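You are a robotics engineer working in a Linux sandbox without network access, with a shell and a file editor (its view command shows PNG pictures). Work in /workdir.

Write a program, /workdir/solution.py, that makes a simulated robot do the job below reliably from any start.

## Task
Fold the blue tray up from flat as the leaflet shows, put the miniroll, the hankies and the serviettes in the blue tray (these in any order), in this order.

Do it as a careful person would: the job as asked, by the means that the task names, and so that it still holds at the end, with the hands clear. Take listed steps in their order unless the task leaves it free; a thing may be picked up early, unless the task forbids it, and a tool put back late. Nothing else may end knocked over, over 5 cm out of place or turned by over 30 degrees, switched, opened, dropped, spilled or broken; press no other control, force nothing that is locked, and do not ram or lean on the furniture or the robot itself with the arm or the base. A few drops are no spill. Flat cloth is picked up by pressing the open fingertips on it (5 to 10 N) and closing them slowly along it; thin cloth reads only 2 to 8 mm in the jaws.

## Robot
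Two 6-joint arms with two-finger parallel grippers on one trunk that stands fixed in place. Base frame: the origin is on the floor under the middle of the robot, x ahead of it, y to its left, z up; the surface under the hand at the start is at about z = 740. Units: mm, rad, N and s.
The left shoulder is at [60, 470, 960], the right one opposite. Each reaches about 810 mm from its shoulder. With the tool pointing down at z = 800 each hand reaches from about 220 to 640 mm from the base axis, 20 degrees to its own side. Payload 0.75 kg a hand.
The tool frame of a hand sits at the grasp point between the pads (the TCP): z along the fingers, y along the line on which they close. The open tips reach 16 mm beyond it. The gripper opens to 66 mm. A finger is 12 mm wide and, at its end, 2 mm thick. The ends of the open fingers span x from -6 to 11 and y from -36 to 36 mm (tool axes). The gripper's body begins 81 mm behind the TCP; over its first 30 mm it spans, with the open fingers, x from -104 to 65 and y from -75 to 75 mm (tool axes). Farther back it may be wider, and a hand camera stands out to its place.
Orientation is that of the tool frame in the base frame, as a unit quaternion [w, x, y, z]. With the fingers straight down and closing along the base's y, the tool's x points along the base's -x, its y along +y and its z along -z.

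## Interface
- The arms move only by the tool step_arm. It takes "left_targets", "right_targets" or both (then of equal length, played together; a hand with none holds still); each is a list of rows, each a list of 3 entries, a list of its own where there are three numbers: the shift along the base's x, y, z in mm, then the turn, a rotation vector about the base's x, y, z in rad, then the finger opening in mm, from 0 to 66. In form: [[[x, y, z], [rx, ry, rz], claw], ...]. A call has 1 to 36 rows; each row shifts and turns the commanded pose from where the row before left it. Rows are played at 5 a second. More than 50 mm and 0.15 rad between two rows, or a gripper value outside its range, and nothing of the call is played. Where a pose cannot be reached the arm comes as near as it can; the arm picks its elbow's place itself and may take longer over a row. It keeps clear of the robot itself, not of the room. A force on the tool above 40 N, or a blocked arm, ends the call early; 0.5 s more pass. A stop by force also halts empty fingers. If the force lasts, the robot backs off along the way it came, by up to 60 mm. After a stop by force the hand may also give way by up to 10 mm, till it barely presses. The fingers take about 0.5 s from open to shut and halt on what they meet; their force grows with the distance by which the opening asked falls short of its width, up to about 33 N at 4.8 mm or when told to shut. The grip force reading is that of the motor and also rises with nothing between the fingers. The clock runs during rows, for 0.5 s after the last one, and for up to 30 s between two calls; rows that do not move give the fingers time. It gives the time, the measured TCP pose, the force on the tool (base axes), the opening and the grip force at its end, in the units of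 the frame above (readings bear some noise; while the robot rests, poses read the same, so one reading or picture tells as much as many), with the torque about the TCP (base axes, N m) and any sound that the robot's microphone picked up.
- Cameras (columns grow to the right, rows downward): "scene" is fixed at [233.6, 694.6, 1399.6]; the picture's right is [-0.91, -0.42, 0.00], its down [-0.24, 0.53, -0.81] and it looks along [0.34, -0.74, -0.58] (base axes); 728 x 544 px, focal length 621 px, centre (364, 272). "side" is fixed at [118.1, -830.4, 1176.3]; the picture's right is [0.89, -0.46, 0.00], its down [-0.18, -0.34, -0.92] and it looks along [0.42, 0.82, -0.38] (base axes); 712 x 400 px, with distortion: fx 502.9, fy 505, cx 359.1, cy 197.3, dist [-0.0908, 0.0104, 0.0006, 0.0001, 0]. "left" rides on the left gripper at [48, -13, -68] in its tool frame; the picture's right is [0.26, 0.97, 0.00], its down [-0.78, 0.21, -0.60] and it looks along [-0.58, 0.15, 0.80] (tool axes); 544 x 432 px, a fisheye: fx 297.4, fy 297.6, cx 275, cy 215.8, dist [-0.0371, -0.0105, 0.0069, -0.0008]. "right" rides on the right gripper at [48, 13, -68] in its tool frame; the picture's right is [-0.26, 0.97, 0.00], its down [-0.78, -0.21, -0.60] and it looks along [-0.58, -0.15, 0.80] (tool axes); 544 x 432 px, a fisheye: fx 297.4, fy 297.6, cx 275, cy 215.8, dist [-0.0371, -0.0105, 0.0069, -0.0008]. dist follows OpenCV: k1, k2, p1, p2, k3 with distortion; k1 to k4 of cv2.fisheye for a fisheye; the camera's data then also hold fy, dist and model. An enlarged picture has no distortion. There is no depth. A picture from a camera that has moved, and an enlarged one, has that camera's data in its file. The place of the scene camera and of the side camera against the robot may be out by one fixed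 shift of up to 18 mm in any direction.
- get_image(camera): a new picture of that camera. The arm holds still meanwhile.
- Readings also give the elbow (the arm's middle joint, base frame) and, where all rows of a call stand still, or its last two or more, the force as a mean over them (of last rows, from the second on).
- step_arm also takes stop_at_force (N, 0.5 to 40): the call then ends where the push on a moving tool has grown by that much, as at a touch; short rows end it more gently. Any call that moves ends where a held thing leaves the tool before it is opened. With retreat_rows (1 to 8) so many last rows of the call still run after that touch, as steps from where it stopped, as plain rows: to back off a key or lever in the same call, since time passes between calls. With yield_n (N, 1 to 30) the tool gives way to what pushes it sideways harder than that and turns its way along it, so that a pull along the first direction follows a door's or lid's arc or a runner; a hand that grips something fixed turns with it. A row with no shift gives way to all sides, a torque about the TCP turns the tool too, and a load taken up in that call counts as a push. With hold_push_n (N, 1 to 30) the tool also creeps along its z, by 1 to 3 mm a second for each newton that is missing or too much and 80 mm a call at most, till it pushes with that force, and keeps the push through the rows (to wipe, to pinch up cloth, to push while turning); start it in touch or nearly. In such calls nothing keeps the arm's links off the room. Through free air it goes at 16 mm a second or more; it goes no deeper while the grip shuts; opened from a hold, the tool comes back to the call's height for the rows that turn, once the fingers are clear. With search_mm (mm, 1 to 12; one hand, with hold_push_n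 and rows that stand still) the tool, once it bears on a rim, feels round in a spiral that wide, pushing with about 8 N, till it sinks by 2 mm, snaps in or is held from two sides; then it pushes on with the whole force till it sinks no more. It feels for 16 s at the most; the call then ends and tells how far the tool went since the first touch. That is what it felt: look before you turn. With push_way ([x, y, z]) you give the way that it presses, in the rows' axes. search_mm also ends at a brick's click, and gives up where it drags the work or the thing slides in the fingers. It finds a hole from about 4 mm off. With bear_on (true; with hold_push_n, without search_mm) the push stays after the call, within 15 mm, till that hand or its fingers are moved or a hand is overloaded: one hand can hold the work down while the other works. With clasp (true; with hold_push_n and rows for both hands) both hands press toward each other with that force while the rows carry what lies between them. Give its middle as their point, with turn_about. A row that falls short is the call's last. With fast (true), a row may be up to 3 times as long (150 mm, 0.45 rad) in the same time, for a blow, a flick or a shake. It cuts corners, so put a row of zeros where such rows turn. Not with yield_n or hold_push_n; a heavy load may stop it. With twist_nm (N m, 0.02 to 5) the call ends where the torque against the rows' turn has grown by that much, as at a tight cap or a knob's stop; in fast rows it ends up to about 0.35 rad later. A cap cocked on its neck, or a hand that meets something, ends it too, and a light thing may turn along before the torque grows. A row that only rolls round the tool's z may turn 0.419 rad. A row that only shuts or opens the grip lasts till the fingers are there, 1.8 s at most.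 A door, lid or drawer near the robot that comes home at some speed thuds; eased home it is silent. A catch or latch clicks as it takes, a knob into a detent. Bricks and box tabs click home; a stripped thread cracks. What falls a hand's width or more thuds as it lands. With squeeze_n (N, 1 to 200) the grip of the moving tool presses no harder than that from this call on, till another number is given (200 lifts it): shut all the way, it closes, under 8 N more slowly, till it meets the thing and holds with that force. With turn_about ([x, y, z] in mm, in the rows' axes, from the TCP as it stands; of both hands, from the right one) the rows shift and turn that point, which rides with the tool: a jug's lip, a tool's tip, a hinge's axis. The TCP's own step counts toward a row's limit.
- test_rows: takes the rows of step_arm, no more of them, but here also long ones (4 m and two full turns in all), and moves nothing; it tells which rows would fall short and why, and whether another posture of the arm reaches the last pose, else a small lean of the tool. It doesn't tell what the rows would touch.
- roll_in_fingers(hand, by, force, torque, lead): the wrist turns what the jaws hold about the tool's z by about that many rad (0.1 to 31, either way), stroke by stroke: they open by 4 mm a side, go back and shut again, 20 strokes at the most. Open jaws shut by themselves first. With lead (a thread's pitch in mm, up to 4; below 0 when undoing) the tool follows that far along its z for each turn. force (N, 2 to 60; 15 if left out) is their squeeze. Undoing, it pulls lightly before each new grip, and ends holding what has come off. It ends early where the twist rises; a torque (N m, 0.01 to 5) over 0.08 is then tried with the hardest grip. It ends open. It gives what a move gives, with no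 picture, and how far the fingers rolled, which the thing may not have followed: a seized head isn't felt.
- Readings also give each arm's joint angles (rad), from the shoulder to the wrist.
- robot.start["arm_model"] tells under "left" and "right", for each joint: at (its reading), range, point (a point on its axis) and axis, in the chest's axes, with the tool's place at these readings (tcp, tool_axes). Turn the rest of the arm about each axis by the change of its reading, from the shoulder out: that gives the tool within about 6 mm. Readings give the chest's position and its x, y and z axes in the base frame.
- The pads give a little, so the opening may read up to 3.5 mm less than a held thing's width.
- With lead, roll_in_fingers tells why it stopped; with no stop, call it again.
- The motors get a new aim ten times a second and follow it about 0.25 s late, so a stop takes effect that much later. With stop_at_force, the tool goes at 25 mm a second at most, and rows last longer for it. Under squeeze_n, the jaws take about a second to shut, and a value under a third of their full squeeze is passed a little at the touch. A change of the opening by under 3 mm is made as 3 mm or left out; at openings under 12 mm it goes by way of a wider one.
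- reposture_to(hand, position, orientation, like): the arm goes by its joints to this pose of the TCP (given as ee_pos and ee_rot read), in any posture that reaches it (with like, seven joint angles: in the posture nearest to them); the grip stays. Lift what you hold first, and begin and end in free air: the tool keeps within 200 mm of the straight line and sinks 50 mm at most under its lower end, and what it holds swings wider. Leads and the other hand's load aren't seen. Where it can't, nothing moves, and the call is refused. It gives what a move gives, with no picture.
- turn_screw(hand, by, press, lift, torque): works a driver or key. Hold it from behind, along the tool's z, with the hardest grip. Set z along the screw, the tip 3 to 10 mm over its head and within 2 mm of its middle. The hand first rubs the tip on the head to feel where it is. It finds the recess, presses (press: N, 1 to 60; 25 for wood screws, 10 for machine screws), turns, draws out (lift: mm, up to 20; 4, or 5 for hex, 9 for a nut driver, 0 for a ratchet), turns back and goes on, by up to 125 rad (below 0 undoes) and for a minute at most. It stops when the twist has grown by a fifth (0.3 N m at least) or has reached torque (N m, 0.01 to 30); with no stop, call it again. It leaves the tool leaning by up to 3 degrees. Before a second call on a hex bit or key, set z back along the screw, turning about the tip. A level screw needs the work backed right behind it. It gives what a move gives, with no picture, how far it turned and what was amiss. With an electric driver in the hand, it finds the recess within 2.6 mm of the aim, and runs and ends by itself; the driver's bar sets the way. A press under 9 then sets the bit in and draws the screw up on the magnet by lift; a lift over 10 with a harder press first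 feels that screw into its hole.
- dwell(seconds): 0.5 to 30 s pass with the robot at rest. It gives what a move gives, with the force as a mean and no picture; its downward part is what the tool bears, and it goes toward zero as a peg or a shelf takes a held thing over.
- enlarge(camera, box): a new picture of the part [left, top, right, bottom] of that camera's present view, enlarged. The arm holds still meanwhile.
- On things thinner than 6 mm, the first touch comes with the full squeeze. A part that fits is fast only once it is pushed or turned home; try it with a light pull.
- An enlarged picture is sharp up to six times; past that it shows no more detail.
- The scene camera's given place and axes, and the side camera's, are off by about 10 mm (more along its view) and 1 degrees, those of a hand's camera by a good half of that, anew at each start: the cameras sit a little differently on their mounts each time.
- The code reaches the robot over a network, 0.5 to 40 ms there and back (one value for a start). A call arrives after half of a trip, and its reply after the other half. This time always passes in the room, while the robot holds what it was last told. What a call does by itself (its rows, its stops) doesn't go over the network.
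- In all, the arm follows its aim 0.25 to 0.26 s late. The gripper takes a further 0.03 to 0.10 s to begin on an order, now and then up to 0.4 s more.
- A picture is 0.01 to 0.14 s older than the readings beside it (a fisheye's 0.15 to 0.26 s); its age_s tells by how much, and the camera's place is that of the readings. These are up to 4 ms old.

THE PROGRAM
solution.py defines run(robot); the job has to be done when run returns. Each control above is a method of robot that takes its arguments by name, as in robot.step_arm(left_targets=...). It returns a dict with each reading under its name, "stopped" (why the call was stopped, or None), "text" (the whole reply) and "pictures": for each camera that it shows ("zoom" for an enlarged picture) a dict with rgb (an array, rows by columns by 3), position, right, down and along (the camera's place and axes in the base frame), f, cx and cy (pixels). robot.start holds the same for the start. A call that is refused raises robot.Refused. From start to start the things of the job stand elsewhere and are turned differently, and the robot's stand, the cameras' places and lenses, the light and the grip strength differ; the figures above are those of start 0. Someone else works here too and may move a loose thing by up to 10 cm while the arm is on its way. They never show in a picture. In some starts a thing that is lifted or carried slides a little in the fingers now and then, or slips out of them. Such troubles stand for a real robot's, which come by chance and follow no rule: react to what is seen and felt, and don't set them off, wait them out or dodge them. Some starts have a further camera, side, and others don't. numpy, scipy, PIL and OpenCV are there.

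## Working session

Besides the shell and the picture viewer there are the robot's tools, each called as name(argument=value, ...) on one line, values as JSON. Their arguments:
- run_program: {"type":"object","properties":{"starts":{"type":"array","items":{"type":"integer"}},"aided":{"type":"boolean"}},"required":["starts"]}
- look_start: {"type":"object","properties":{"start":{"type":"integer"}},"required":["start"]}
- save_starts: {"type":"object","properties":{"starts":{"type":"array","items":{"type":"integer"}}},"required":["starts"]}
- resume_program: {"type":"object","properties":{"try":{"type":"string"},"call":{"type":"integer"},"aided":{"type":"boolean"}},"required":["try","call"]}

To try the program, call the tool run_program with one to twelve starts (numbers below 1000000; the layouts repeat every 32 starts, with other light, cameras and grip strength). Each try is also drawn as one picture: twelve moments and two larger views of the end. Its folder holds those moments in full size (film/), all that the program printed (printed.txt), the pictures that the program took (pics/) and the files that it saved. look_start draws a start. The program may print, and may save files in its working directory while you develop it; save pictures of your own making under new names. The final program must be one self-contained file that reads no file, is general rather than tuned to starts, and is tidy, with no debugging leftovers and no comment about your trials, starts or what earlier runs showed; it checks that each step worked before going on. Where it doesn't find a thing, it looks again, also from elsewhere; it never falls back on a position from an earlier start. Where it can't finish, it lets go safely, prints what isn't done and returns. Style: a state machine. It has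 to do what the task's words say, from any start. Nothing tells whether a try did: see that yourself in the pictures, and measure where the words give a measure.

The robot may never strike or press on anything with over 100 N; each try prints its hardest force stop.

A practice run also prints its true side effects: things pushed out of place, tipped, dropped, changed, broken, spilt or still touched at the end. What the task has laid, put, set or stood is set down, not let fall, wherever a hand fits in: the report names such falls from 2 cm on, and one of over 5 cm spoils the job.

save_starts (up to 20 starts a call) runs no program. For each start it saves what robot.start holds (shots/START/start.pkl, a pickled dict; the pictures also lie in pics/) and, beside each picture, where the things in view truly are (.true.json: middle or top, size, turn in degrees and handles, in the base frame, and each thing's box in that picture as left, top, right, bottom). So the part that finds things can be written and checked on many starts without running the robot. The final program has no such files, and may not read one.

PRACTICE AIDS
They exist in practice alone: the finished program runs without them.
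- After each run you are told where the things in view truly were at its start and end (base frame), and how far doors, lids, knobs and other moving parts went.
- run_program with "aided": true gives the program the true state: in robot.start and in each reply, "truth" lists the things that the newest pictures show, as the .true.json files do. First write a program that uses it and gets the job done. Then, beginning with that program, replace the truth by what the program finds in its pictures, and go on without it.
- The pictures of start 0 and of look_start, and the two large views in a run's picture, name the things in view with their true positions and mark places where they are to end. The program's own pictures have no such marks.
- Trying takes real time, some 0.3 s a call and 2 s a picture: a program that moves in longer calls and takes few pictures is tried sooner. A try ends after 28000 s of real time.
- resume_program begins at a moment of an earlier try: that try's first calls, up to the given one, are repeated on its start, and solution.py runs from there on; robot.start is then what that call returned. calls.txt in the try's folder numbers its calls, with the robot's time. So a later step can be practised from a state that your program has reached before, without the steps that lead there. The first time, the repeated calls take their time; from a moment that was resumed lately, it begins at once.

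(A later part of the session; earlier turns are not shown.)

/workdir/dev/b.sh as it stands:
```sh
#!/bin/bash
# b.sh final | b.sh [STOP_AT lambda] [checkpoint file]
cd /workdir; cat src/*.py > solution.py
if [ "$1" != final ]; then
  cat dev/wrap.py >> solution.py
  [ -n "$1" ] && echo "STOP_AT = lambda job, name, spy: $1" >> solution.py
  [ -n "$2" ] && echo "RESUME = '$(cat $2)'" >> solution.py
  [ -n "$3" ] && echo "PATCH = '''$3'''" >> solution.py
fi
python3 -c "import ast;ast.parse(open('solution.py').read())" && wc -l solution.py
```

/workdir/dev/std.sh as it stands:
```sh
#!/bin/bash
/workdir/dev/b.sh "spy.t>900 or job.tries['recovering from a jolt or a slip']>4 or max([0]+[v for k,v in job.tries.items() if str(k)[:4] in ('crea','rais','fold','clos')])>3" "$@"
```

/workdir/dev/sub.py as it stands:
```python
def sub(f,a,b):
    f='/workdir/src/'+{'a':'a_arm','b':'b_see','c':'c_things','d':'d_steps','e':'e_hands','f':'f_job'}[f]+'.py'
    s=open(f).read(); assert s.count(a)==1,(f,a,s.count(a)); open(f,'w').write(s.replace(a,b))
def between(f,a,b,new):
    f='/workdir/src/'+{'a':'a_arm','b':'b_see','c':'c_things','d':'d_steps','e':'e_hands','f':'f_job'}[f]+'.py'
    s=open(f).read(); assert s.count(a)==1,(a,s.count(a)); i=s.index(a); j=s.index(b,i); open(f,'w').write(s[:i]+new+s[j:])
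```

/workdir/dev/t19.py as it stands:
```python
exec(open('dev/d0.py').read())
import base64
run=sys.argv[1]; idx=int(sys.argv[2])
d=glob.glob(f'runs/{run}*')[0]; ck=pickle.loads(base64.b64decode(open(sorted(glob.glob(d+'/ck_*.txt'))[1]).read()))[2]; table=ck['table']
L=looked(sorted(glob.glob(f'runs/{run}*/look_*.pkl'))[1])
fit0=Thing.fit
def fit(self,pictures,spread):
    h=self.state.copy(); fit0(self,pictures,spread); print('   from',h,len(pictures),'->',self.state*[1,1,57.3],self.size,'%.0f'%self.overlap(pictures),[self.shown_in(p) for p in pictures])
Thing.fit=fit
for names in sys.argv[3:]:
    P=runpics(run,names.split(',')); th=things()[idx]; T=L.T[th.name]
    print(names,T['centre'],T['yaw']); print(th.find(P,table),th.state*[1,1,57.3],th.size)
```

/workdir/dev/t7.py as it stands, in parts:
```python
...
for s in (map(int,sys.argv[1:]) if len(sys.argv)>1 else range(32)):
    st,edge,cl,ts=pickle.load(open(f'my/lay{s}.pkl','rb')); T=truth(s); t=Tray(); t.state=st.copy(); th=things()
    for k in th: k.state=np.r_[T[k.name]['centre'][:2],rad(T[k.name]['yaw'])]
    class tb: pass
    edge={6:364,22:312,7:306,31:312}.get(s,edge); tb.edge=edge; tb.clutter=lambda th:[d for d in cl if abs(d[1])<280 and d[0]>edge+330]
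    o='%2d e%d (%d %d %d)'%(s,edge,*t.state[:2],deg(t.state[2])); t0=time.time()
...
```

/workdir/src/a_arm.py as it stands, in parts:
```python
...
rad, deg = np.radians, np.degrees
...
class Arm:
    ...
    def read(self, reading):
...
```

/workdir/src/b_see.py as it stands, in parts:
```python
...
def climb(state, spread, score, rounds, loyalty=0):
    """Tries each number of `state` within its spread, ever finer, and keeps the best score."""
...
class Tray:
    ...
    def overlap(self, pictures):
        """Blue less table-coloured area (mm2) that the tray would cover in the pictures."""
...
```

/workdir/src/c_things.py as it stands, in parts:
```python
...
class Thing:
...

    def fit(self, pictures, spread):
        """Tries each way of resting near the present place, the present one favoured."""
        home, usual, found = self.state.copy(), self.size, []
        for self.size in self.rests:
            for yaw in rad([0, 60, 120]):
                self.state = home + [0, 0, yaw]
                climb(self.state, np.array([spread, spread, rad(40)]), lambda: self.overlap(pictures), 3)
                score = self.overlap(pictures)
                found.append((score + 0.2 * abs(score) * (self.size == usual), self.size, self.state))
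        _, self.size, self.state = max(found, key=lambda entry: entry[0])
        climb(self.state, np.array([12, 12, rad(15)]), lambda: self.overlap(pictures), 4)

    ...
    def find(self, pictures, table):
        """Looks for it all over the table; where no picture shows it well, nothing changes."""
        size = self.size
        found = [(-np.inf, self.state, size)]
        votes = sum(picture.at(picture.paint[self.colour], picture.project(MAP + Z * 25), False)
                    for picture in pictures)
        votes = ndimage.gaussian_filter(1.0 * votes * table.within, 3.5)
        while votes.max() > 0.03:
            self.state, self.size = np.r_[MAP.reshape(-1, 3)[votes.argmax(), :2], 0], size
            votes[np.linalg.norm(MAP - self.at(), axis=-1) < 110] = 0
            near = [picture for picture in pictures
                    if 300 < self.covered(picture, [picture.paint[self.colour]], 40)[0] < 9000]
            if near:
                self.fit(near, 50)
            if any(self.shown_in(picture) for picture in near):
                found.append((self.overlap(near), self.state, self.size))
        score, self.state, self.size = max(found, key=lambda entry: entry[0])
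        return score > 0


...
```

```bash
cd /workdir && cat > /tmp/p.py <<'EOF'
exec(open('dev/sub.py').read())
between('c','''    def fit(self, pictures, spread):''','''        climb(self.state, np.array([12, 12, rad(15)])''','''    def fit(self, pictures):
        """Tries each way of resting, first widely and then about the best place; the present way is favoured."""
        usual = self.size
        for spread, yaws in ((50, (0, 60, 120)), (25, (0, 90))):
            home, found = self.state.copy(), []
            for self.size, yaw in itertools.product(self.rests, rad(yaws)):
                self.state = home + [0, 0, yaw]
                climb(self.state, np.array([spread, spread, rad(40)]), lambda: self.overlap(pictures), 3)
                score = self.overlap(pictures)
                found.append((score + 0.2 * abs(score) * (self.size == usual), self.size, self.state))
            _, self.size, self.state = max(found, key=lambda entry: entry[0])
''')
sub('c','self.fit(near, 50)','self.fit(near)')
EOF
python3 /tmp/p.py; sed -i 's/def fit(self,pictures,spread)/def fit(self,pictures)/; s/fit0(self,pictures,spread)/fit0(self,pictures)/' dev/t19.py; time python3 dev/t19.py 061_start50 0 389_right,390_scene 402_right,403_scene 415_right,416_scene; cat dev/t15.py
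```

```text
389_right,390_scene [649.0, -297.0, 753.0] -138.0
   from [ 680.0 -264.0    0.0] 2 -> [ 651.3 -303.8   41.1] (105, 50, 26) 6557 [np.True_, np.True_]
   from [ 600.0 -344.0    0.0] 2 -> [ 651.6 -303.7   41.3] (105, 50, 26) 6543 [np.True_, np.True_]
True [ 651.3 -303.8   41.1] (105, 50, 26)
402_right,403_scene [649.0, -297.0, 753.0] -138.0
   from [ 680.0 -264.0    0.0] 2 -> [ 651.3 -303.8   41.3] (105, 50, 26) 6566 [np.True_, np.True_]
   from [ 600.0 -344.0    0.0] 2 -> [ 651.4 -303.9   41.3] (105, 50, 26) 6566 [np.True_, np.True_]
True [ 651.3 -303.8   41.3] (105, 50, 26)
415_right,416_scene [649.0, -297.0, 753.0] -138.0
   from [ 680.0 -264.0    0.0] 2 -> [ 651.3 -304.5   41.3] (105, 50, 26) 6543 [np.True_, np.True_]
   from [ 600.0 -344.0    0.0] 2 -> [ 651.6 -303.7   41.4] (105, 50, 26) 6556 [np.True_, np.True_]
True [ 651.6 -303.7   41.4] (105, 50, 26)
exec(open('dev/d0.py').read())
from multiprocessing import Pool
def one(s):
    cv2.setNumThreads(1)
    arms,cams,P=load0(s); t=Tray(); find_tray(t,P)
    Fit(t,t.state.copy(),FLAT,P,True).run((40,30,20,12,6,3)); c,y=true_tray(s); e=np.r_[t.state[:2]-c[:2],wrapped(deg(t.state[2]-y),180)]
    t0=time.time(); tb=Table(P,t); th=things(); T=truth(s); g,b=t.agreement(P); o='%3d L%d %s ag %d/%d edge %d'%(s,s%32,e,g,b,tb.edge); bad=norm(e)>20 or b>.05*g or g<80
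    for k in th:
        ok=k.find(P,tb); g=T.get(k.name)
        if g is None: o+=' | %s unseen%s'%(k.name[:3],' FOUND' if ok else ''); bad|=ok; continue
        d=k.state[:2]-g['centre'][:2]-e[:2]; a=0 if k.is_round else wrapped(deg(k.state[2])-g['yaw'],180)
        bad|=not ok or k.size!=k.rests[0] or norm(d)>16 or abs(a)>12
        o+=' | %s %s %.0f%s'%(k.name[:3],d,a,'' if k.size==k.rests[0] else ' REST') if ok else ' | %s ---'%k.name[:3]
    pickle.dump((t.state,tb.edge,tb.clutter(th),[k.state for k in th],[k.known for k in th]),open(f'my/lay{s}.pkl','wb')) if s>=200 else 0
    return s,bad,o+' %.1fs'%(time.time()-t0),tb.edge-e[0]
if __name__=='__main__':
    S=eval(sys.argv[1]); E={}
    with Pool(4) as p:
        for s,bad,o,edge in p.imap(one,S):
            E.setdefault(s%32,[]).append(int(edge))
            if bad: print(o,flush=True)
    print({k:E[k] for k in sorted(E)})
real	0m3.983s
user	0m3.844s
sys	0m0.150s
```

```bash
cd /workdir && sed -i "s|st,edge,cl,ts=pickle.load(open(f'my/lay{s}.pkl','rb'))|st,edge,cl,ts,_=pickle.load(open(f'my/lay{s+224}.pkl','rb'))|; s|edge={6:364,22:312,7:306,31:312}.get(s,edge); ||" dev/t7.py && (python3 dev/t7.py $(seq 0 15) > /tmp/a.txt & python3 dev/t7.py $(seq 16 31) > /tmp/b.txt; wait; cat /tmp/a.txt /tmp/b.txt)
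```

```text
 0 e274 (430 -38 -2) cr c c D(390 -10 -5|13) cr wl wr e e e e e e p 2s
 1 e254 (443 22 4) cl c c D(390 10 5|3) cl wr wl e e e e e e p 2s
 2 e250 (343 -111 -24) cr D(400 0 -5|37) cl c c wl wr e e e e e e p 2s
 3 e270 (438 -104 24) cr c D(390 -10 -5|37) cr c wl wr e e e e e e p 2s
 4 e252 (433 -84 6) cr c D(390 -10 -5|47) cr c wl wr e e e e e e p 2s
 5 e254 (426 60 -1) cl c D(390 -10 -5|43) cr c wl wr e e e e e e p 2s
 6 e308 (489 -35 0) c D(400 -20 -10|26) cr c D(430 50 -20|10) cl wl wr e D(390 0 0|21) e e e e e p 4s
 7 e300 (466 0 -21) c D(410 40 -25|8) cl cr c wl wr e e D(400 0 5|32) e e e e p 3s
 8 e268 (433 17 9) cl c c D(390 10 5|13) cl wr wl e e e e e D(400 0 20|23) e p 2s
 9 e296 (407 -63 5) cr c c D(420 -40 20|11) cr wr wl e e D(400 -20 -5|36) e e e e p 2s
10 e260 (429 -55 26) cr c c D(390 10 5|13) cl wr wl e e e e e e p 2s
11 e220 (376 -132 6) cr cr c D(380 -30 15|34) c wr wl e e e D(350 -60 -10|27) e e e p 2s
12 e212 (432 19 -12) cr c c D(390 10 5|13) cl wr wl e e e e e e p 2s
13 e256 (486 -72 -3) cr c D(380 -30 15|30) cl c wr wl e e e D(360 -20 0|9) e e e p 2s
14 e208 (341 -47 -16) cr c c D(390 -10 5|18) cr wr wl e e e e e e p 2s
15 e208 (452 -54 34) D(400 30 5|11) cr cl c c wr wl e e e D(370 0 0|27) e e e p 2s
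[24, 0]
16 e300 (445 -19 20) c c D(430 0 25|21) cl D(470 20 10|9) cl wr D(370 30 0|17) wl e e e e e e D(400 -20 0|26) p 5s
17 e176 (429 -15 -14) cr c c D(390 -10 5|18) cr wr wl e e e e e e p 2s
18 e260 (475 -105 -15) D(400 -10 -10|22) cl cr c c wl wr e e D(380 -10 5|14) e e e e p 3s
19 e184 (417 23 45) D(400 -20 20|9) cr cl c c wr wl e e D(340 20 15|11) e PARK-min D(330 20 -5|20) e e e p 5s
20 e208 (397 -44 14) cr c c D(390 10 5|13) cl wr wl e e e e e e p 2s
21 e261 (422 -27 7) cr c c D(390 -10 -5|13) cr wl wr e e e e e e p 2s
22 e280 (452 0 -15) c c D(400 20 -20|25) cl cr wl wr e e D(390 -10 5|32) e e e e p 3s
23 e267 (380 -2 9) cl c c D(390 -10 20|13) cr wr wl e e D(360 20 0|26) e e e e p 2s
24 e260 (431 -16 2) cr c c D(390 -10 -5|13) cr wl wr e e e e e e p 2s
25 e268 (418 -13 13) cr c c D(390 -10 -5|13) cr wl wr e e e e e e p 2s
26 e219 (400 -52 -23) cr c D(390 0 -5|34) cr c wl wr e e e e e e p 2s
27 e204 (445 -72 21) cr c D(390 -10 -5|31) cr c wl wr e e e e e e p 2s
28 e260 (498 13 3) D(390 20 -15|19) cl cr c c wl wr e e e D(370 10 5|25) e e e p 2s
29 e168 (406 -15 -25) cr c c D(390 0 -5|18) cr wl wr e e e e e e p 2s
30 e212 (350 -131 23) D(390 -10 -5|64) cr cr c c wl wr e e e e e e p 2s
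31 e284 (497 16 11) c D(410 30 -20|25) cl cr c wl wr e e D(390 0 5|30) e e e e p 2s
[26, 1]
```

```bash
cd /workdir && dev/std.sh && (nohup python3 dev/t15.py "list(range(200,280))" > /tmp/t15.txt 2>&1 &)
```

```text
1899 solution.py
```

run_program(starts=[115,65], aided=true)

```text
start 115: the program ran to its end; ended at 803 s after 611 calls; force stops 0; side effects: none; picture: runs/062_start115/film.png
truly, at the start (base frame, mm): blue tray middle [412.0, 27.0, 741.0], turned -45.0 degrees; miniroll middle [385.0, 271.0, 789.0], turned 129.0 degrees; blue tray inside top [415.0, 30.0, 743.0], turned -45.0 degrees; hankies middle [469.0, -383.0, 753.0], turned -94.0 degrees; serviettes middle [377.0, -311.0, 758.0], turned -103.0 degrees; blue tray right front ear middle [440.0, -136.0, 741.0], turned to 0.0 degrees (shut 90.0, open 0.0); blue tray right inner wall middle [561.0, -119.0, 741.0], turned to 0.0 degrees (shut 90.0, open 0.0); blue tray right wall top middle [536.0, -95.0, 741.0], turned to 0.0 degrees (shut 90.0, open 0.0); blue tray right outer wall middle [511.0, -71.0, 741.0], turned to 0.0 degrees (shut 90.0, open 0.0); blue tray left outer wall middle [312.0, 126.0, 741.0], turned to 0.0 degrees (shut 90.0, open 0.0); blue tray left wall top middle [287.0, 150.0, 741.0], turned to 0.0 degrees (shut 90.0, open 0.0); blue tray left inner wall middle [263.0, 174.0, 741.0], turned to 0.0 degrees (shut 90.0, open 0.0); blue tray left back ear middle [384.0, 191.0, 741.0], turned to 0.0 degrees (shut 90.0, open 0.0); blue tray left front ear middle [248.0, 53.0, 741.0], turned to 0.0 degrees (shut 90.0, open 0.0); blue tray front wall middle [343.0, -42.0, 741.0], turned to 0.0 degrees (shut 90.0, open 0.0); blue tray back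 wall middle [481.0, 97.0, 741.0], turned to 0.0 degrees (shut 90.0, open 0.0)
truly, at the end (base frame, mm): blue tray middle [331.0, 8.0, 741.0], turned -96.0 degrees; miniroll middle [338.0, 70.0, 792.0], turned 81.0 degrees; blue tray inside top [335.0, 8.0, 743.0], turned -96.0 degrees; hankies middle [334.0, 12.0, 756.0], turned 174.0 degrees; serviettes middle [325.0, -61.0, 761.0], turned 178.0 degrees; blue tray left wall top middle [342.0, 113.0, 805.0], turned to 83.0 degrees (shut 90.0, open 0.0); blue tray right wall top middle [319.0, -96.0, 805.0], turned to 83.9 degrees (shut 90.0, open 0.0); blue tray left front ear middle [305.0, 117.0, 772.0], turned to 89.6 degrees (shut 90.0, open 0.0); blue tray right front ear middle [282.0, -92.0, 772.0], turned to 89.6 degrees (shut 90.0, open 0.0); blue tray left outer wall middle [342.0, 116.0, 773.0], turned to 89.6 degrees (shut 90.0, open 0.0); blue tray right outer wall middle [319.0, -100.0, 773.0], turned to 89.6 degrees (shut 90.0, open 0.0); blue tray left inner wall middle [342.0, 109.0, 774.0], turned to 96.3 degrees (shut 90.0, open 0.0); blue tray right inner wall middle [320.0, -93.0, 774.0], turned to 95.5 degrees (shut 90.0, open 0.0); blue tray left back ear middle [379.0, 109.0, 772.0], turned to 89.6 degrees (shut 90.0, open 0.0); blue tray right back ear middle [356.0, -100.0, 772.0], turned to 89.6 degrees (shut 90.0, open 0.0); blue tray front wall middle [264.0, 16.0, 773.0], turned to 89.3 degrees (shut 90.0, open 0.0)
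truly, parts that move: blue tray right front ear turns from 90 (shut) to 0 (open) degrees: 0 at the start, -53 to 156 on the way, 89.6 at the end; blue tray right inner wall turns from 90 (shut) to 0 (open) degrees: 0 at the start, 0 to 108.8 on the way, 95.5 at the end; blue tray right wall top turns from 90 (shut) to 0 (open) degrees: 0 at the start, -0.7 to 99.6 on the way, 83.9 at the end; blue tray right outer wall turns from 90 (shut) to 0 (open) degrees: 0 at the start, -0.2 to 90.5 on the way, 89.6 at the end; blue tray left outer wall turns from 90 (shut) to 0 (open) degrees: 0 at the start, -0.1 to 90.5 on the way, 89.6 at the end; blue tray left wall top turns from 90 (shut) to 0 (open) degrees: 0 at the start, -0.5 to 98.1 on the way, 83 at the end; blue tray left inner wall turns from 90 (shut) to 0 (open) degrees: 0 at the start, 0 to 107.7 on the way, 96.3 at the end; blue tray left back ear turns from 90 (shut) to 0 (open) degrees: 0 at the start, -19 to 158.9 on the way, 89.6 at the end
The tray is folded; the miniroll, the hankies and the serviettes are in it.
t 803.1 calls 611 pics 157 {'sliding the tray': 5, "creasing ('wall', 1)": 2, "raising ('wall', 1)": 2, "folding ('ear', 1, -1)": 2, 'picking up the miniroll': 2}

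start 65: the program ran to its end; ended at 628 s after 428 calls; force stops 0; side effects: none; picture: runs/062_start65/film.png
truly, at the start (base frame, mm): blue tray middle [444.0, 24.0, 741.0], turned -86.0 degrees; miniroll middle [469.0, 327.0, 789.0], turned -112.0 degrees; blue tray inside top [448.0, 24.0, 743.0], turned -86.0 degrees; hankies middle [399.0, -349.0, 753.0], turned 52.0 degrees; serviettes middle [631.0, -295.0, 758.0], turned -101.0 degrees; blue tray left front ear middle [338.0, 151.0, 741.0], turned to 0.0 degrees (shut 90.0, open 0.0); blue tray left outer wall middle [434.0, 164.0, 741.0], turned to 0.0 degrees (shut 90.0, open 0.0); blue tray left wall top middle [431.0, 199.0, 741.0], turned to 0.0 degrees (shut 90.0, open 0.0); blue tray front wall middle [346.0, 17.0, 741.0], turned to 0.0 degrees (shut 90.0, open 0.0); blue tray left inner wall middle [429.0, 233.0, 741.0], turned to 0.0 degrees (shut 90.0, open 0.0); blue tray right front ear middle [358.0, -117.0, 741.0], turned to 0.0 degrees (shut 90.0, open 0.0); blue tray right wall top middle [457.0, -150.0, 741.0], turned to 0.0 degrees (shut 90.0, open 0.0); blue tray right inner wall middle [460.0, -185.0, 741.0], turned to 0.0 degrees (shut 90.0, open 0.0); blue tray right outer wall middle [454.0, -116.0, 741.0], turned to 0.0 degrees (shut 90.0, open 0.0); blue tray left back ear middle [531.0, 166.0, 741.0], turned to 0.0 degrees (shut 90.0, open 0.0); blue tray back wall middle [542.0, 31.0, 741.0], turned to 0.0 degrees (shut 90.0, open 0.0)
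truly, at the end (base frame, mm): blue tray middle [396.0, -13.0, 741.0], turned -97.0 degrees; miniroll middle [409.0, 49.0, 792.0], turned -143.0 degrees; blue tray inside top [400.0, -14.0, 743.0], turned -97.0 degrees; hankies middle [387.0, -65.0, 756.0], turned -7.0 degrees; serviettes middle [408.0, -13.0, 761.0], turned 175.0 degrees; blue tray right wall top middle [383.0, -118.0, 805.0], turned to 84.1 degrees (shut 90.0, open 0.0); blue tray left wall top middle [409.0, 91.0, 805.0], turned to 83.9 degrees (shut 90.0, open 0.0); blue tray right front ear middle [346.0, -113.0, 772.0], turned to 89.6 degrees (shut 90.0, open 0.0); blue tray left front ear middle [373.0, 96.0, 772.0], turned to 89.6 degrees (shut 90.0, open 0.0); blue tray right outer wall middle [382.0, -121.0, 773.0], turned to 89.6 degrees (shut 90.0, open 0.0); blue tray left outer wall middle [410.0, 94.0, 773.0], turned to 89.6 degrees (shut 90.0, open 0.0); blue tray right inner wall middle [383.0, -114.0, 774.0], turned to 95.2 degrees (shut 90.0, open 0.0); blue tray left inner wall middle [409.0, 87.0, 774.0], turned to 95.4 degrees (shut 90.0, open 0.0); blue tray right back ear middle [419.0, -122.0, 772.0], turned to 89.6 degrees (shut 90.0, open 0.0); blue tray left back ear middle [446.0, 86.0, 772.0], turned to 89.6 degrees (shut 90.0, open 0.0); blue tray front wall middle [330.0, -5.0, 773.0], turned to 89.4 degrees (shut 90.0, open 0.0)
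truly, parts that move: blue tray left front ear turns from 90 (shut) to 0 (open) degrees: 0 at the start, -42.2 to 158.5 on the way, 89.6 at the end; blue tray left outer wall turns from 90 (shut) to 0 (open) degrees: 0 at the start, -0.2 to 90.5 on the way, 89.6 at the end; blue tray left wall top turns from 90 (shut) to 0 (open) degrees: 0 at the start, -0.6 to 98.6 on the way, 83.9 at the end; blue tray front wall turns from 90 (shut) to 0 (open) degrees: 0 at the start, 0 to 150.4 on the way, 89.4 at the end; blue tray left inner wall turns from 90 (shut) to 0 (open) degrees: 0 at the start, 0 to 110.5 on the way, 95.4 at the end; blue tray right front ear turns from 90 (shut) to 0 (open) degrees: 0 at the start, -42.2 to 155.7 on the way, 89.6 at the end; blue tray right wall top turns from 90 (shut) to 0 (open) degrees: 0 at the start, -0.6 to 98.4 on the way, 84.1 at the end; blue tray right inner wall turns from 90 (shut) to 0 (open) degrees: 0 at the start, 0 to 108.9 on the way, 95.2 at the end
The tray is folded; the miniroll, the hankies and the serviettes are in it.
t 628.2 calls 428 pics 137 {'sliding the tray': 3, "creasing ('wall', 1)": 2, "raising ('wall', 1)": 2}
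```

```bash
cd /workdir; cat /tmp/t15.txt; grep -E 'STATE (approach|drag|recover|fetch|pull|set_|finish|search)|!!' runs/062_start115/log.txt | cut -c1-140; echo;  grep -E 'STATE (approach|drag|recover|fetch|pull|set_|finish|search)|!!' runs/062_start65/log.txt | cut -c1-140
```

```text
204 L12 [10.9 -1.3 -0.6] ag 244/0 edge 216 | han [-2.7 -2.6] -1 | ser [-5.7 -0.6] -0 | min --- 9.6s
225 L1 [-1.0 -2.0  0.4] ag 256/0 edge 256 | han [ 2.3 -0.1] 1 | ser [ 2.1  0.4] 1 | min --- 5.1s
233 L9 [ 7.4  3.2  0.0] ag 190/0 edge 264 | han [ 2.4  1.7] 0 | ser [-0.6 -0.8] -0 | min --- 7.8s
257 L1 [-0.1 -2.1 -0.4] ag 257/0 edge 256 | han [-2.4 -0.8] 0 | ser [-1.9 -2.2] 0 | min --- 5.6s
258 L2 [-1.2 -9.4  0.2] ag 205/0 edge 208 | han [ 4.0 -0.5] 0 | ser [ 1.9 -0.0] -1 | min --- 8.9s
262 L6 [ 2.4 -1.8 -0.2] ag 215/0 edge 360 | han [ 0.2 -1.3] 0 | ser [-1.7  0.9] 0 | min --- 4.7s
266 L10 [-4.4  2.4  0.3] ag 216/0 edge 256 | han [ 2.8  2.5] 1 | ser [ 0.7 -0.6] -0 | min --- 6.4s
{0: [261, 263], 1: [257, 256], 2: [206, 209], 3: [258, 260], 4: [255, 262], 5: [257, 262], 6: [355, 357], 7: [304, 310], 8: [259, 255, 257], 9: [254, 256, 256], 10: [260, 255, 260], 11: [209, 210, 211], 12: [205, 212, 208], 13: [260, 257, 261], 14: [207, 211, 212], 15: [207, 207, 214], 16: [259, 248, 258], 17: [203, 173, 180], 18: [261, 255, 262], 19: [244, 178, 164], 20: [211, 209, 208], 21: [260, 255, 256], 22: [312, 302, 304], 23: [205, 212, 201], 24: [257, 255], 25: [261, 257], 26: [214, 208], 27: [204, 209], 28: [257, 263], 29: [168, 164], 30: [215, 204], 31: [303, 304]}
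25 t21 w67 STATE approach ('drag', None, None)  
32 t47 w91 STATE drag  [400.0 -30.0  25.0] 
     !! left hand out of reach, approached as far as the arm can: row 14 (row 14: joint 6 at its end (1 is at the shoulder); short by 4.0 mm
     !! left hand out of reach, approached as far as the arm can: row 1 (row 1: joint 6 at its end (1 is at the shoulder); short by 5.0 mm a
     !! left hand out of reach, approached as far as the arm can: row 1 (row 1: joint 6 at its end (1 is at the shoulder); short by 6.0 mm a
     !! left hand out of reach, approached as far as the arm can: row 1 (row 1: joint 6 at its end (1 is at the shoulder); short by 6.0 mm a
     !! left hand out of reach, approached as far as the arm can: row 1 (row 1: joint 6 at its end (1 is at the shoulder); short by 8.0 mm a
     !! left hand out of reach, approached as far as the arm can: row 1 (row 1: joint 6 at its end (1 is at the shoulder); short by 9.0 mm a
     !! left hand out of reach, approached as far as the arm can: row 1 (row 1: joint 6 at its end (1 is at the shoulder); short by 11.0 mm 
     !! left hand out of reach, approached as far as the arm can: row 1 (row 1: joint 6 at its end (1 is at the shoulder); short by 11.0 mm 
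     !! left hand out of reach, approached as far as the arm can: row 6 (row 6: joint 6 at its end (1 is at the shoulder); short by 31.0 mm 
     !! left hand out of reach, approached as far as the arm can: row 1 (row 1: joint 6 at its end (1 is at the shoulder); short by 26.0 mm 
     !! left hand out of reach, approached as far as the arm can: row 1 (row 1: joint 6 at its end (1 is at the shoulder); short by 26.0 mm 
     !! left hand out of reach, approached as far as the arm can: row 1 (row 1: joint 6 at its end (1 is at the shoulder); short by 21.0 mm 
     !! left hand out of reach, approached as far as the arm can: row 1 (row 1: joint 6 at its end (1 is at the shoulder); short by 12.0 mm 
48 t61 w118 STATE approach ('crease', ('wall', 1), 'left')  
73 t95 w187 STATE approach ('crease', ('inner', 1), 'left')  
91 t122 w234 STATE approach ('drag', None, None)  
98 t136 w255 STATE drag  [390.0 -10.0  25.0] 
103 t141 w271 STATE approach ('crease', ('wall', -1), 'right')  
     !! left hand out of reach, approached as far as the arm can: row 1 (row 1: joint 6 at its end (1 is at the shoulder); short by 10.0 mm 
     !! left hand out of reach, approached as far as the arm can: row 1 (row 1: joint 6 at its end (1 is at the shoulder); short by 26.0 mm 
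     !! left hand out of reach, approached as far as the arm can: row 1 (row 1: joint 6 at its end (1 is at the shoulder); short by 34.0 mm 
     !! left hand out of reach, approached as far as the arm can: row 1 (row 1: joint 6 at its end (1 is at the shoulder); short by 28.0 mm 
     !! left hand out of reach, approached as far as the arm can: row 1 (row 1: joint 6 at its end (1 is at the shoulder); short by 25.0 mm 
     !! left hand out of reach, approached as far as the arm can: row 1 (row 1: joint 6 at its end (1 is at the shoulder); short by 14.0 mm 
     !! left hand out of reach, approached as far as the arm can: row 1 (row 1: joint 6 at its end (1 is at the shoulder); short by 23.0 mm 
     !! left hand out of reach, approached as far as the arm can: row 1 (row 1: joint 6 at its end (1 is at the shoulder); short by 42.0 mm 
     !! left hand out of reach, approached as far as the arm can: row 1 (row 1: joint 6 at its end (1 is at the shoulder); short by 43.0 mm 
     !! left hand out of reach, approached as far as the arm can: row 1 (row 1: joint 6 at its end (1 is at the shoulder); short by 45.0 mm 
135 t176 w342 STATE approach ('crease', ('inner', -1), 'right')  
153 t202 w397 STATE approach ('wall', ('wall', -1), 'right')  
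     !! left hand out of reach, approached as far as the arm can: row 8 (row 8: joint 6 at its end (1 is at the shoulder); short by 30.0 mm 
     !! left hand out of reach, approached as far as the arm can: row 1 (row 1: joint 6 at its end (1 is at the shoulder); short by 22.0 mm 
     !! left hand out of reach, approached as far as the arm can: row 1 (row 1: joint 6 at its end (1 is at the shoulder); short by 12.0 mm 
     !! left hand out of reach, approached as far as the arm can: row 1 (row 1: joint 6 at its end (1 is at the shoulder); short by 21.0 mm 
     !! left hand out of reach, approached as far as the arm can: row 1 (row 1: joint 6 at its end (1 is at the shoulder); short by 40.0 mm 
     !! left hand out of reach, approached as far as the arm can: row 1 (row 1: joint 6 at its end (1 is at the shoulder); short by 39.0 mm 
     !! left hand out of reach, approached as far as the arm can: row 1 (row 1: joint 6 at its end (1 is at the shoulder); short by 38.0 mm 
     !! left hand out of reach, approached as far as the arm can: row 1 (row 1: joint 6 at its end (1 is at the shoulder); short by 37.0 mm 
     !! left hand out of reach, approached as far as the arm can: row 1 (row 1: joint 6 at its end (1 is at the shoulder); short by 36.0 mm 
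     !! left hand out of reach, approached as far as the arm can: row 1 (row 1: joint 6 at its end (1 is at the shoulder); short by 35.0 mm 
     !! left hand out of reach, approached as far as the arm can: row 1 (row 1: joint 6 at its end (1 is at the shoulder); short by 34.0 mm 
     !! left hand out of reach, approached as far as the arm can: row 1 (row 1: joint 6 at its end (1 is at the shoulder); short by 36.0 mm 
     !! left hand out of reach, approached as far as the arm can: row 1 (row 1: joint 6 at its end (1 is at the shoulder); short by 33.0 mm 
     !! left hand out of reach, approached as far as the arm can: row 1 (row 1: joint 6 at its end (1 is at the shoulder); short by 34.0 mm 
     !! left hand out of reach, approached as far as the arm can: row 1 (row 1: joint 6 at its end (1 is at the shoulder); short by 32.0 mm 
     !! left hand out of reach, approached as far as the arm can: row 1 (row 1: joint 6 at its end (1 is at the shoulder); short by 30.0 mm 
     !! left hand out of reach, approached as far as the arm can: row 1 (row 1: joint 6 at its end (1 is at the shoulder); short by 31.0 mm 
     !! left hand out of reach, approached as far as the arm can: row 1 (row 1: joint 6 at its end (1 is at the shoulder); short by 29.0 mm 
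     !! left hand out of reach, approached as far as the arm can: row 1 (row 1: joint 6 at its end (1 is at the shoulder); short by 17.0 mm 
     !! left hand out of reach, approached as far as the arm can: row 1 (row 1: joint 6 at its end (1 is at the shoulder); short by 31.0 mm 
     !! left hand out of reach, approached as far as the arm can: row 1 (row 1: joint 6 at its end (1 is at the shoulder); short by 47.0 mm 
     !! left hand out of reach, approached as far as the arm can: row 1 (row 1: joint 6 at its end (1 is at the shoulder); short by 45.0 mm 
     !! left hand out of reach, approached as far as the arm can: row 1 (row 1: joint 6 at its end (1 is at the shoulder); short by 46.0 mm 
192 t247 w476 STATE approach ('drag', None, None)  
     !! left hand out of reach, approached as far as the arm can: row 7 (row 7: joint 6 at its end (1 is at the shoulder); short by 22.0 mm 
     !! left hand out of reach, approached as far as the arm can: row 1 (row 1: joint 6 at its end (1 is at the shoulder); short by 13.0 mm 
     !! left hand out of reach, approached as far as the arm can: row 1 (row 1: joint 6 at its end (1 is at the shoulder); short by 31.0 mm 
     !! left hand out of reach, approached as far as the arm can: row 1 (row 1: joint 6 at its end (1 is at the shoulder); short by 22.0 mm 
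     !! left hand out of reach, approached as far as the arm can: row 1 (row 1: joint 6 at its end (1 is at the shoulder); short by 20.0 mm 
     !! left hand out of reach, approached as far as the arm can: row 1 (row 1: joint 6 at its end (1 is at the shoulder); short by 42.0 mm 
     !! left hand out of reach, approached as far as the arm can: row 1 (row 1: joint 6 at its end (1 is at the shoulder); short by 44.0 mm 
     !! left hand out of reach, approached as far as the arm can: row 1 (row 1: joint 6 at its end (1 is at the shoulder); short by 45.0 mm 
     !! left hand out of reach, approached as far as the arm can: row 1 (row 1: joint 6 at its end (1 is at the shoulder); short by 46.0 mm 
     !! left hand out of reach, approached as far as the arm can: row 1 (row 1: joint 6 at its end (1 is at the shoulder); short by 24.0 mm 
     !! left hand out of reach, approached as far as the arm can: row 1 (row 1: joint 6 at its end (1 is at the shoulder); short by 45.0 mm 
     !! left hand out of reach, approached as far as the arm can: row 1 (row 1: joint 6 at its end (1 is at the shoulder); short by 44.0 mm 
     !! left hand out of reach, approached as far as the arm can: row 1 (row 1: joint 6 at its end (1 is at the shoulder); short by 44.0 mm 
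     !! left hand out of reach, approached as far as the arm can: row 1 (row 1: joint 6 at its end (1 is at the shoulder); short by 45.0 mm 
210 t263 w502 STATE drag  [430.0 -20.0  25.0] 
     !! left hand out of reach, approached as far as the arm can: row 3 (row 3: joint 6 at its end (1 is at the shoulder); short by 6.0 mm a
     !! left hand out of reach, approached as far as the arm can: row 1 (row 1: joint 6 at its end (1 is at the shoulder); short by 9.0 mm a
     !! left hand out of reach, approached as far as the arm can: row 1 (row 1: joint 6 at its end (1 is at the shoulder); short by 14.0 mm 
     !! left hand out of reach, approached as far as the arm can: row 1 (row 1: joint 6 at its end (1 is at the shoulder); short by 19.0 mm 
     !! left hand out of reach, approached as far as the arm can: row 1 (row 1: joint 6 at its end (1 is at the shoulder); short by 23.0 mm 
     !! left hand out of reach, approached as far as the arm can: row 1 (row 1: joint 6 at its end (1 is at the shoulder); short by 28.0 mm 
     !! left hand out of reach, approached as far as the arm can: row 1 (row 1: joint 6 at its end (1 is at the shoulder); short by 32.0 mm 
     !! left hand out of reach, approached as far as the arm can: row 6 (row 6: joint 6 at its end (1 is at the shoulder); short by 20.0 mm 
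     !! left hand out of reach, approached as far as the arm can: row 1 (row 1: joint 6 at its end (1 is at the shoulder); short by 11.0 mm 
     !! left hand out of reach, approached as far as the arm can: row 1 (row 1: joint 6 at its end (1 is at the shoulder); short by 21.0 mm 
     !! left hand out of reach, approached as far as the arm can: row 1 (row 1: joint 6 at its end (1 is at the shoulder); short by 26.0 mm 
     !! left hand out of reach, approached as far as the arm can: row 1 (row 1: joint 6 at its end (1 is at the shoulder); short by 17.0 mm 
225 t273 w528 STATE approach ('wall', ('wall', 1), 'left')  
     !! left hand out of reach, approached as far as the arm can: row 1 (row 1: joint 6 at its end (1 is at the shoulder); short by 34.0 mm 
     !! left hand out of reach, approached as far as the arm can: row 1 (row 1: joint 6 at its end (1 is at the shoulder); short by 47.0 mm 
     !! left hand out of reach, approached as far as the arm can: row 1 (row 1: joint 6 at its end (1 is at the shoulder); short by 46.0 mm 
     !! left hand out of reach, approached as far as the arm can: row 1 (row 1: joint 6 at its end (1 is at the shoulder); short by 49.0 mm 
     !! left hand out of reach, approached as far as the arm can: row 1 (row 1: joint 6 at its end (1 is at the shoulder); short by 47.0 mm 
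     !! left hand out of reach, approached as far as the arm can: row 1 (row 1: joint 6 at its end (1 is at the shoulder); short by 48.0 mm 
     !! left hand out of reach, approached as far as the arm can: row 1 (row 1: joint 6 at its end (1 is at the shoulder); short by 30.0 mm 
     !! left hand out of reach, approached as far as the arm can: row 1 (row 1: joint 6 at its end (1 is at the shoulder); short by 45.0 mm 
     !! left hand out of reach, approached as far as the arm can: row 1 (row 1: joint 6 at its end (1 is at the shoulder); short by 48.0 mm 
     !! left hand out of reach, approached as far as the arm can: row 1 (row 1: joint 6 at its end (1 is at the shoulder); short by 48.0 mm 
     !! left hand out of reach, approached as far as the arm can: row 1 (row 1: joint 6 at its end (1 is at the shoulder); short by 49.0 mm 
     !! left hand out of reach, approached as far as the arm can: row 1 (row 1: joint 6 at its end (1 is at the shoulder); short by 47.0 mm 
     !! left hand out of reach, approached as far as the arm can: row 1 (row 1: joint 6 at its end (1 is at the shoulder); short by 28.0 mm 
     !! left hand out of reach, approached as far as the arm can: row 1 (row 1: joint 6 at its end (1 is at the shoulder); short by 49.0 mm 
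     !! left hand out of reach, approached as far as the arm can: row 1 (row 1: joint 6 at its end (1 is at the shoulder); short by 49.0 mm 
     !! left hand out of reach, approached as far as the arm can: row 1 (row 1: joint 6 at its end (1 is at the shoulder); short by 48.0 mm 
     !! left hand out of reach, approached as far as the arm can: row 1 (row 1: joint 6 at its end (1 is at the shoulder); short by 48.0 mm 
     !! left hand out of reach, approached as far as the arm can: row 1 (row 1: joint 6 at its end (1 is at the shoulder); short by 47.0 mm 
     !! left hand out of reach, approached as far as the arm can: row 1 (row 1: joint 6 at its end (1 is at the shoulder); short by 46.0 mm 
     !! left hand out of reach, approached as far as the arm can: row 4 (row 4: joint 6 at its end (1 is at the shoulder); short by 10.0 mm 
     !! left hand out of reach, approached as far as the arm can: row 2 (row 2: joint 6 at its end (1 is at the shoulder); short by 10.0 mm 
     !! left hand out of reach, approached as far as the arm can: row 1 (row 1: joint 6 at its end (1 is at the shoulder); short by 6.0 mm a
     !! left hand out of reach, approached as far as the arm can: row 1 (row 1: joint 6 at its end (1 is at the shoulder); short by 9.0 mm a
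     !! left hand out of reach, approached as far as the arm can: row 1 (row 1: joint 6 at its end (1 is at the shoulder); short by 10.0 mm 
     !! left hand out of reach, approached as far as the arm can: row 1 (row 1: joint 6 at its end (1 is at the shoulder); short by 10.0 mm 
     !! left hand out of reach, approached as far as the arm can: row 1 (row 1: joint 6 at its end (1 is at the shoulder); short by 15.0 mm 
     !! left hand out of reach, approached as far as the arm can: row 1 (row 1: joint 6 at its end (1 is at the shoulder); short by 18.0 mm 
     !! left hand out of reach, approached as far as the arm can: row 1 (row 1: joint 6 at its end (1 is at the shoulder); short by 19.0 mm 
     !! left hand out of reach, approached as far as the arm can: row 1 (row 1: joint 6 at its end (1 is at the shoulder); short by 19.0 mm 
     !! left hand out of reach, approached as far as the arm can: row 1 (row 1: joint 6 at its end (1 is at the shoulder); short by 21.0 mm 
     !! left hand out of reach, approached as far as the arm can: row 1 (row 1: joint 6 at its end (1 is at the shoulder); short by 20.0 mm 
     !! left hand out of reach, approached as far as the arm can: row 1 (row 1: joint 6 at its end (1 is at the shoulder); short by 25.0 mm 
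     !! left hand out of reach, approached as far as the arm can: row 1 (row 1: joint 6 at its end (1 is at the shoulder); short by 27.0 mm 
     !! left hand out of reach, approached as far as the arm can: row 1 (row 1: joint 6 at its end (1 is at the shoulder); short by 30.0 mm 
     !! left hand out of reach, approached as far as the arm can: row 1 (row 1: joint 6 at its end (1 is at the shoulder); short by 32.0 mm 
     !! left hand out of reach, approached as far as the arm can: row 1 (row 1: joint 6 at its end (1 is at the shoulder); short by 6.0 mm a
     !! left hand out of reach, approached as far as the arm can: row 1 (row 1: joint 6 at its end (1 is at the shoulder); short by 9.0 mm a
     !! left hand out of reach, approached as far as the arm can: row 1 (row 1: joint 6 at its end (1 is at the shoulder); short by 10.0 mm 
     !! left hand out of reach, approached as far as the arm can: row 1 (row 1: joint 6 at its end (1 is at the shoulder); short by 13.0 mm 
     !! left hand out of reach, approached as far as the arm can: row 1 (row 1: joint 6 at its end (1 is at the shoulder); short by 15.0 mm 
     !! left hand out of reach, approached as far as the arm can: row 1 (row 1: joint 6 at its end (1 is at the shoulder); short by 18.0 mm 
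     !! left hand out of reach, approached as far as the arm can: row 1 (row 1: joint 6 at its end (1 is at the shoulder); short by 21.0 mm 
     !! left hand out of reach, approached as far as the arm can: row 1 (row 1: joint 6 at its end (1 is at the shoulder); short by 24.0 mm 
     !! left hand out of reach, approached as far as the arm can: row 1 (row 1: joint 6 at its end (1 is at the shoulder); short by 27.0 mm 
     !! left hand out of reach, approached as far as the arm can: row 1 (row 1: joint 6 at its end (1 is at the shoulder); short by 7.0 mm a
     !! left hand out of reach, approached as far as the arm can: row 1 (row 1: joint 6 at its end (1 is at the shoulder); short by 17.0 mm 
     !! left hand out of reach, approached as far as the arm can: row 1 (row 1: joint 6 at its end (1 is at the shoulder); short by 19.0 mm 
     !! left hand out of reach, approached as far as the arm can: row 1 (row 1: joint 6 at its end (1 is at the shoulder); short by 22.0 mm 
     !! left hand out of reach, approached as far as the arm can: row 1 (row 1: joint 6 at its end (1 is at the shoulder); short by 25.0 mm 
     !! left hand out of reach, approached as far as the arm can: row 1 (row 1: joint 6 at its end (1 is at the shoulder); short by 11.0 mm 
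     !! left hand out of reach, approached as far as the arm can: row 1 (row 1: joint 6 at its end (1 is at the shoulder); short by 13.0 mm 
     !! left hand out of reach, approached as far as the arm can: row 1 (row 1: joint 6 at its end (1 is at the shoulder); short by 16.0 mm 
     !! left hand out of reach, approached as far as the arm can: row 1 (row 1: joint 6 at its end (1 is at the shoulder); short by 19.0 mm 
     !! left hand out of reach, approached as far as the arm can: row 1 (row 1: joint 6 at its end (1 is at the shoulder); short by 23.0 mm 
     !! left hand out of reach, approached as far as the arm can: row 1 (row 1: joint 6 at its end (1 is at the shoulder); short by 43.0 mm 
     !! left hand out of reach, approached as far as the arm can: row 1 (row 1: joint 6 at its end (1 is at the shoulder); short by 9.0 mm a
     !! left hand out of reach, approached as far as the arm can: row 1 (row 1: joint 6 at its end (1 is at the shoulder); short by 30.0 mm 
     !! left hand out of reach, approached as far as the arm can: row 1 (row 1: joint 6 at its end (1 is at the shoulder); short by 33.0 mm 
     !! left hand out of reach, approached as far as the arm can: row 1 (row 1: joint 6 at its end (1 is at the shoulder); short by 40.0 mm 
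     !! left hand out of reach, approached as far as the arm can: row 1 (row 1: joint 6 at its end (1 is at the shoulder); short by 46.0 mm 
     !! left hand out of reach, approached as far as the arm can: row 1 (row 1: joint 6 at its end (1 is at the shoulder); short by 43.0 mm 
     !! left hand out of reach, approached as far as the arm can: row 1 (row 1: joint 6 at its end (1 is at the shoulder); short by 42.0 mm 
     !! left hand out of reach, approached as far as the arm can: row 1 (row 1: joint 6 at its end (1 is at the shoulder); short by 39.0 mm 
     !! left hand out of reach, approached as far as the arm can: row 1 (row 1: joint 6 at its end (1 is at the shoulder); short by 39.0 mm 
     !! left hand out of reach, approached as far as the arm can: row 1 (row 1: joint 6 at its end (1 is at the shoulder); short by 35.0 mm 
     !! left hand out of reach, approached as far as the arm can: row 1 (row 1: joint 6 at its end (1 is at the shoulder); short by 34.0 mm 
     !! left hand out of reach, approached as far as the arm can: row 1 (row 1: joint 6 at its end (1 is at the shoulder); short by 32.0 mm 
     !! left hand out of reach, approached as far as the arm can: row 1 (row 1: joint 6 at its end (1 is at the shoulder); short by 31.0 mm 
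     !! left hand out of reach, approached as far as the arm can: row 1 (row 1: joint 6 at its end (1 is at the shoulder); short by 30.0 mm 
     !! left hand out of reach, approached as far as the arm can: row 1 (row 1: joint 6 at its end (1 is at the shoulder); short by 28.0 mm 
     !! left hand out of reach, approached as far as the arm can: row 3 (row 3: joint 6 at its end (1 is at the shoulder); short by 15.0 mm 
     !! left hand out of reach, approached as far as the arm can: row 1 (row 1: joint 6 at its end (1 is at the shoulder); short by 11.0 mm 
     !! left hand out of reach, approached as far as the arm can: row 1 (row 1: joint 6 at its end (1 is at the shoulder); short by 24.0 mm 
     !! left hand out of reach, approached as far as the arm can: row 1 (row 1: joint 6 at its end (1 is at the shoulder); short by 37.0 mm 
     !! left hand out of reach, approached as far as the arm can: row 1 (row 1: joint 6 at its end (1 is at the shoulder); short by 46.0 mm 
     !! left hand out of reach, approached as far as the arm can: row 4 (row 4: joint 6 at its end (1 is at the shoulder); short by 12.0 mm 
     !! left hand out of reach, approached as far as the arm can: row 1 (row 1: joint 6 at its end (1 is at the shoulder); short by 8.0 mm a
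314 t350 w671 STATE approach ('crease', ('wall', 1), 'left')  
338 t383 w732 STATE approach ('drag', None, None)  
345 t396 w750 STATE drag  [ 330.0    0.0   10.0] 
350 t403 w769 STATE approach ('wall', ('wall', 1), 'right')  
368 t432 w822 STATE approach ('ear', ('ear', -1, -1), 'right')  
386 t460 w870 STATE approach ('ear', ('ear', 1, -1), 'right')  
397 t475 w889 STATE approach ('ear', ('ear', 1, -1), 'right')  
414 t504 w927 STATE approach ('ear', ('ear', 1, 1), 'left')  
432 t535 w980 STATE fetch   miniroll
440 t547 w998 STATE set_aside   
447 t556 w1014 STATE approach ('drag', None, None)  
453 t565 w1029 STATE drag  [330.0  10.0 -10.0] 
458 t571 w1046 STATE approach ('ear', ('ear', -1, 1), 'left')  
475 t595 w1099 STATE approach ('end', ('inner', 1), 'left')  
     !! heard: click, click
506 t647 w1202 STATE approach ('end', ('inner', -1), 'right')  
     !! heard: click, click
543 t705 w1292 STATE fetch   serviettes
551 t719 w1311 STATE set_in_tray   
565 t736 w1342 STATE fetch   hankies
572 t751 w1355 STATE set_in_tray   
586 t770 w1386 STATE fetch   miniroll
593 t782 w1399 STATE set_in_tray   
607 t797 w1432 STATE finish   

25 t21 w60 STATE approach ('crease', ('wall', -1), 'left')  
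48 t57 w119 STATE approach ('crease', ('inner', 1), 'left')  
67 t84 w176 STATE approach ('crease', ('inner', -1), 'right')  
91 t116 w229 STATE approach ('drag', None, None)  
98 t126 w244 STATE drag  [390.0 -10.0  10.0] 
103 t132 w258 STATE approach ('crease', ('wall', 1), 'left')  
126 t164 w324 STATE approach ('crease', ('wall', 1), 'left')  
143 t188 w373 STATE approach ('wall', ('wall', 1), 'left')  
162 t223 w439 STATE approach ('wall', ('wall', 1), 'left')  
175 t245 w480 STATE approach ('wall', ('wall', -1), 'right')  
194 t276 w547 STATE approach ('ear', ('ear', -1, -1), 'right')  
212 t304 w609 STATE approach ('ear', ('ear', 1, 1), 'left')  
230 t336 w674 STATE approach ('drag', None, None)  
237 t346 w689 STATE drag  [370.0 -10.0  -5.0] 
242 t352 w704 STATE approach ('ear', ('ear', 1, -1), 'right')  
259 t381 w758 STATE approach ('ear', ('ear', -1, 1), 'left')  
277 t410 w814 STATE approach ('end', ('inner', 1), 'left')  
     !! heard: click, click
308 t463 w898 STATE approach ('drag', None, None)  
315 t473 w909 STATE drag  [370.0 -10.0  -5.0] 
320 t477 w917 STATE approach ('end', ('inner', -1), 'right')  
     !! heard: click, click
361 t542 w1046 STATE fetch   hankies
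368 t553 w1062 STATE set_in_tray   
382 t569 w1095 STATE fetch   serviettes
389 t580 w1109 STATE set_in_tray   
403 t598 w1155 STATE fetch   miniroll
410 t609 w1168 STATE set_in_tray   
424 t623 w1194 STATE finish   
```

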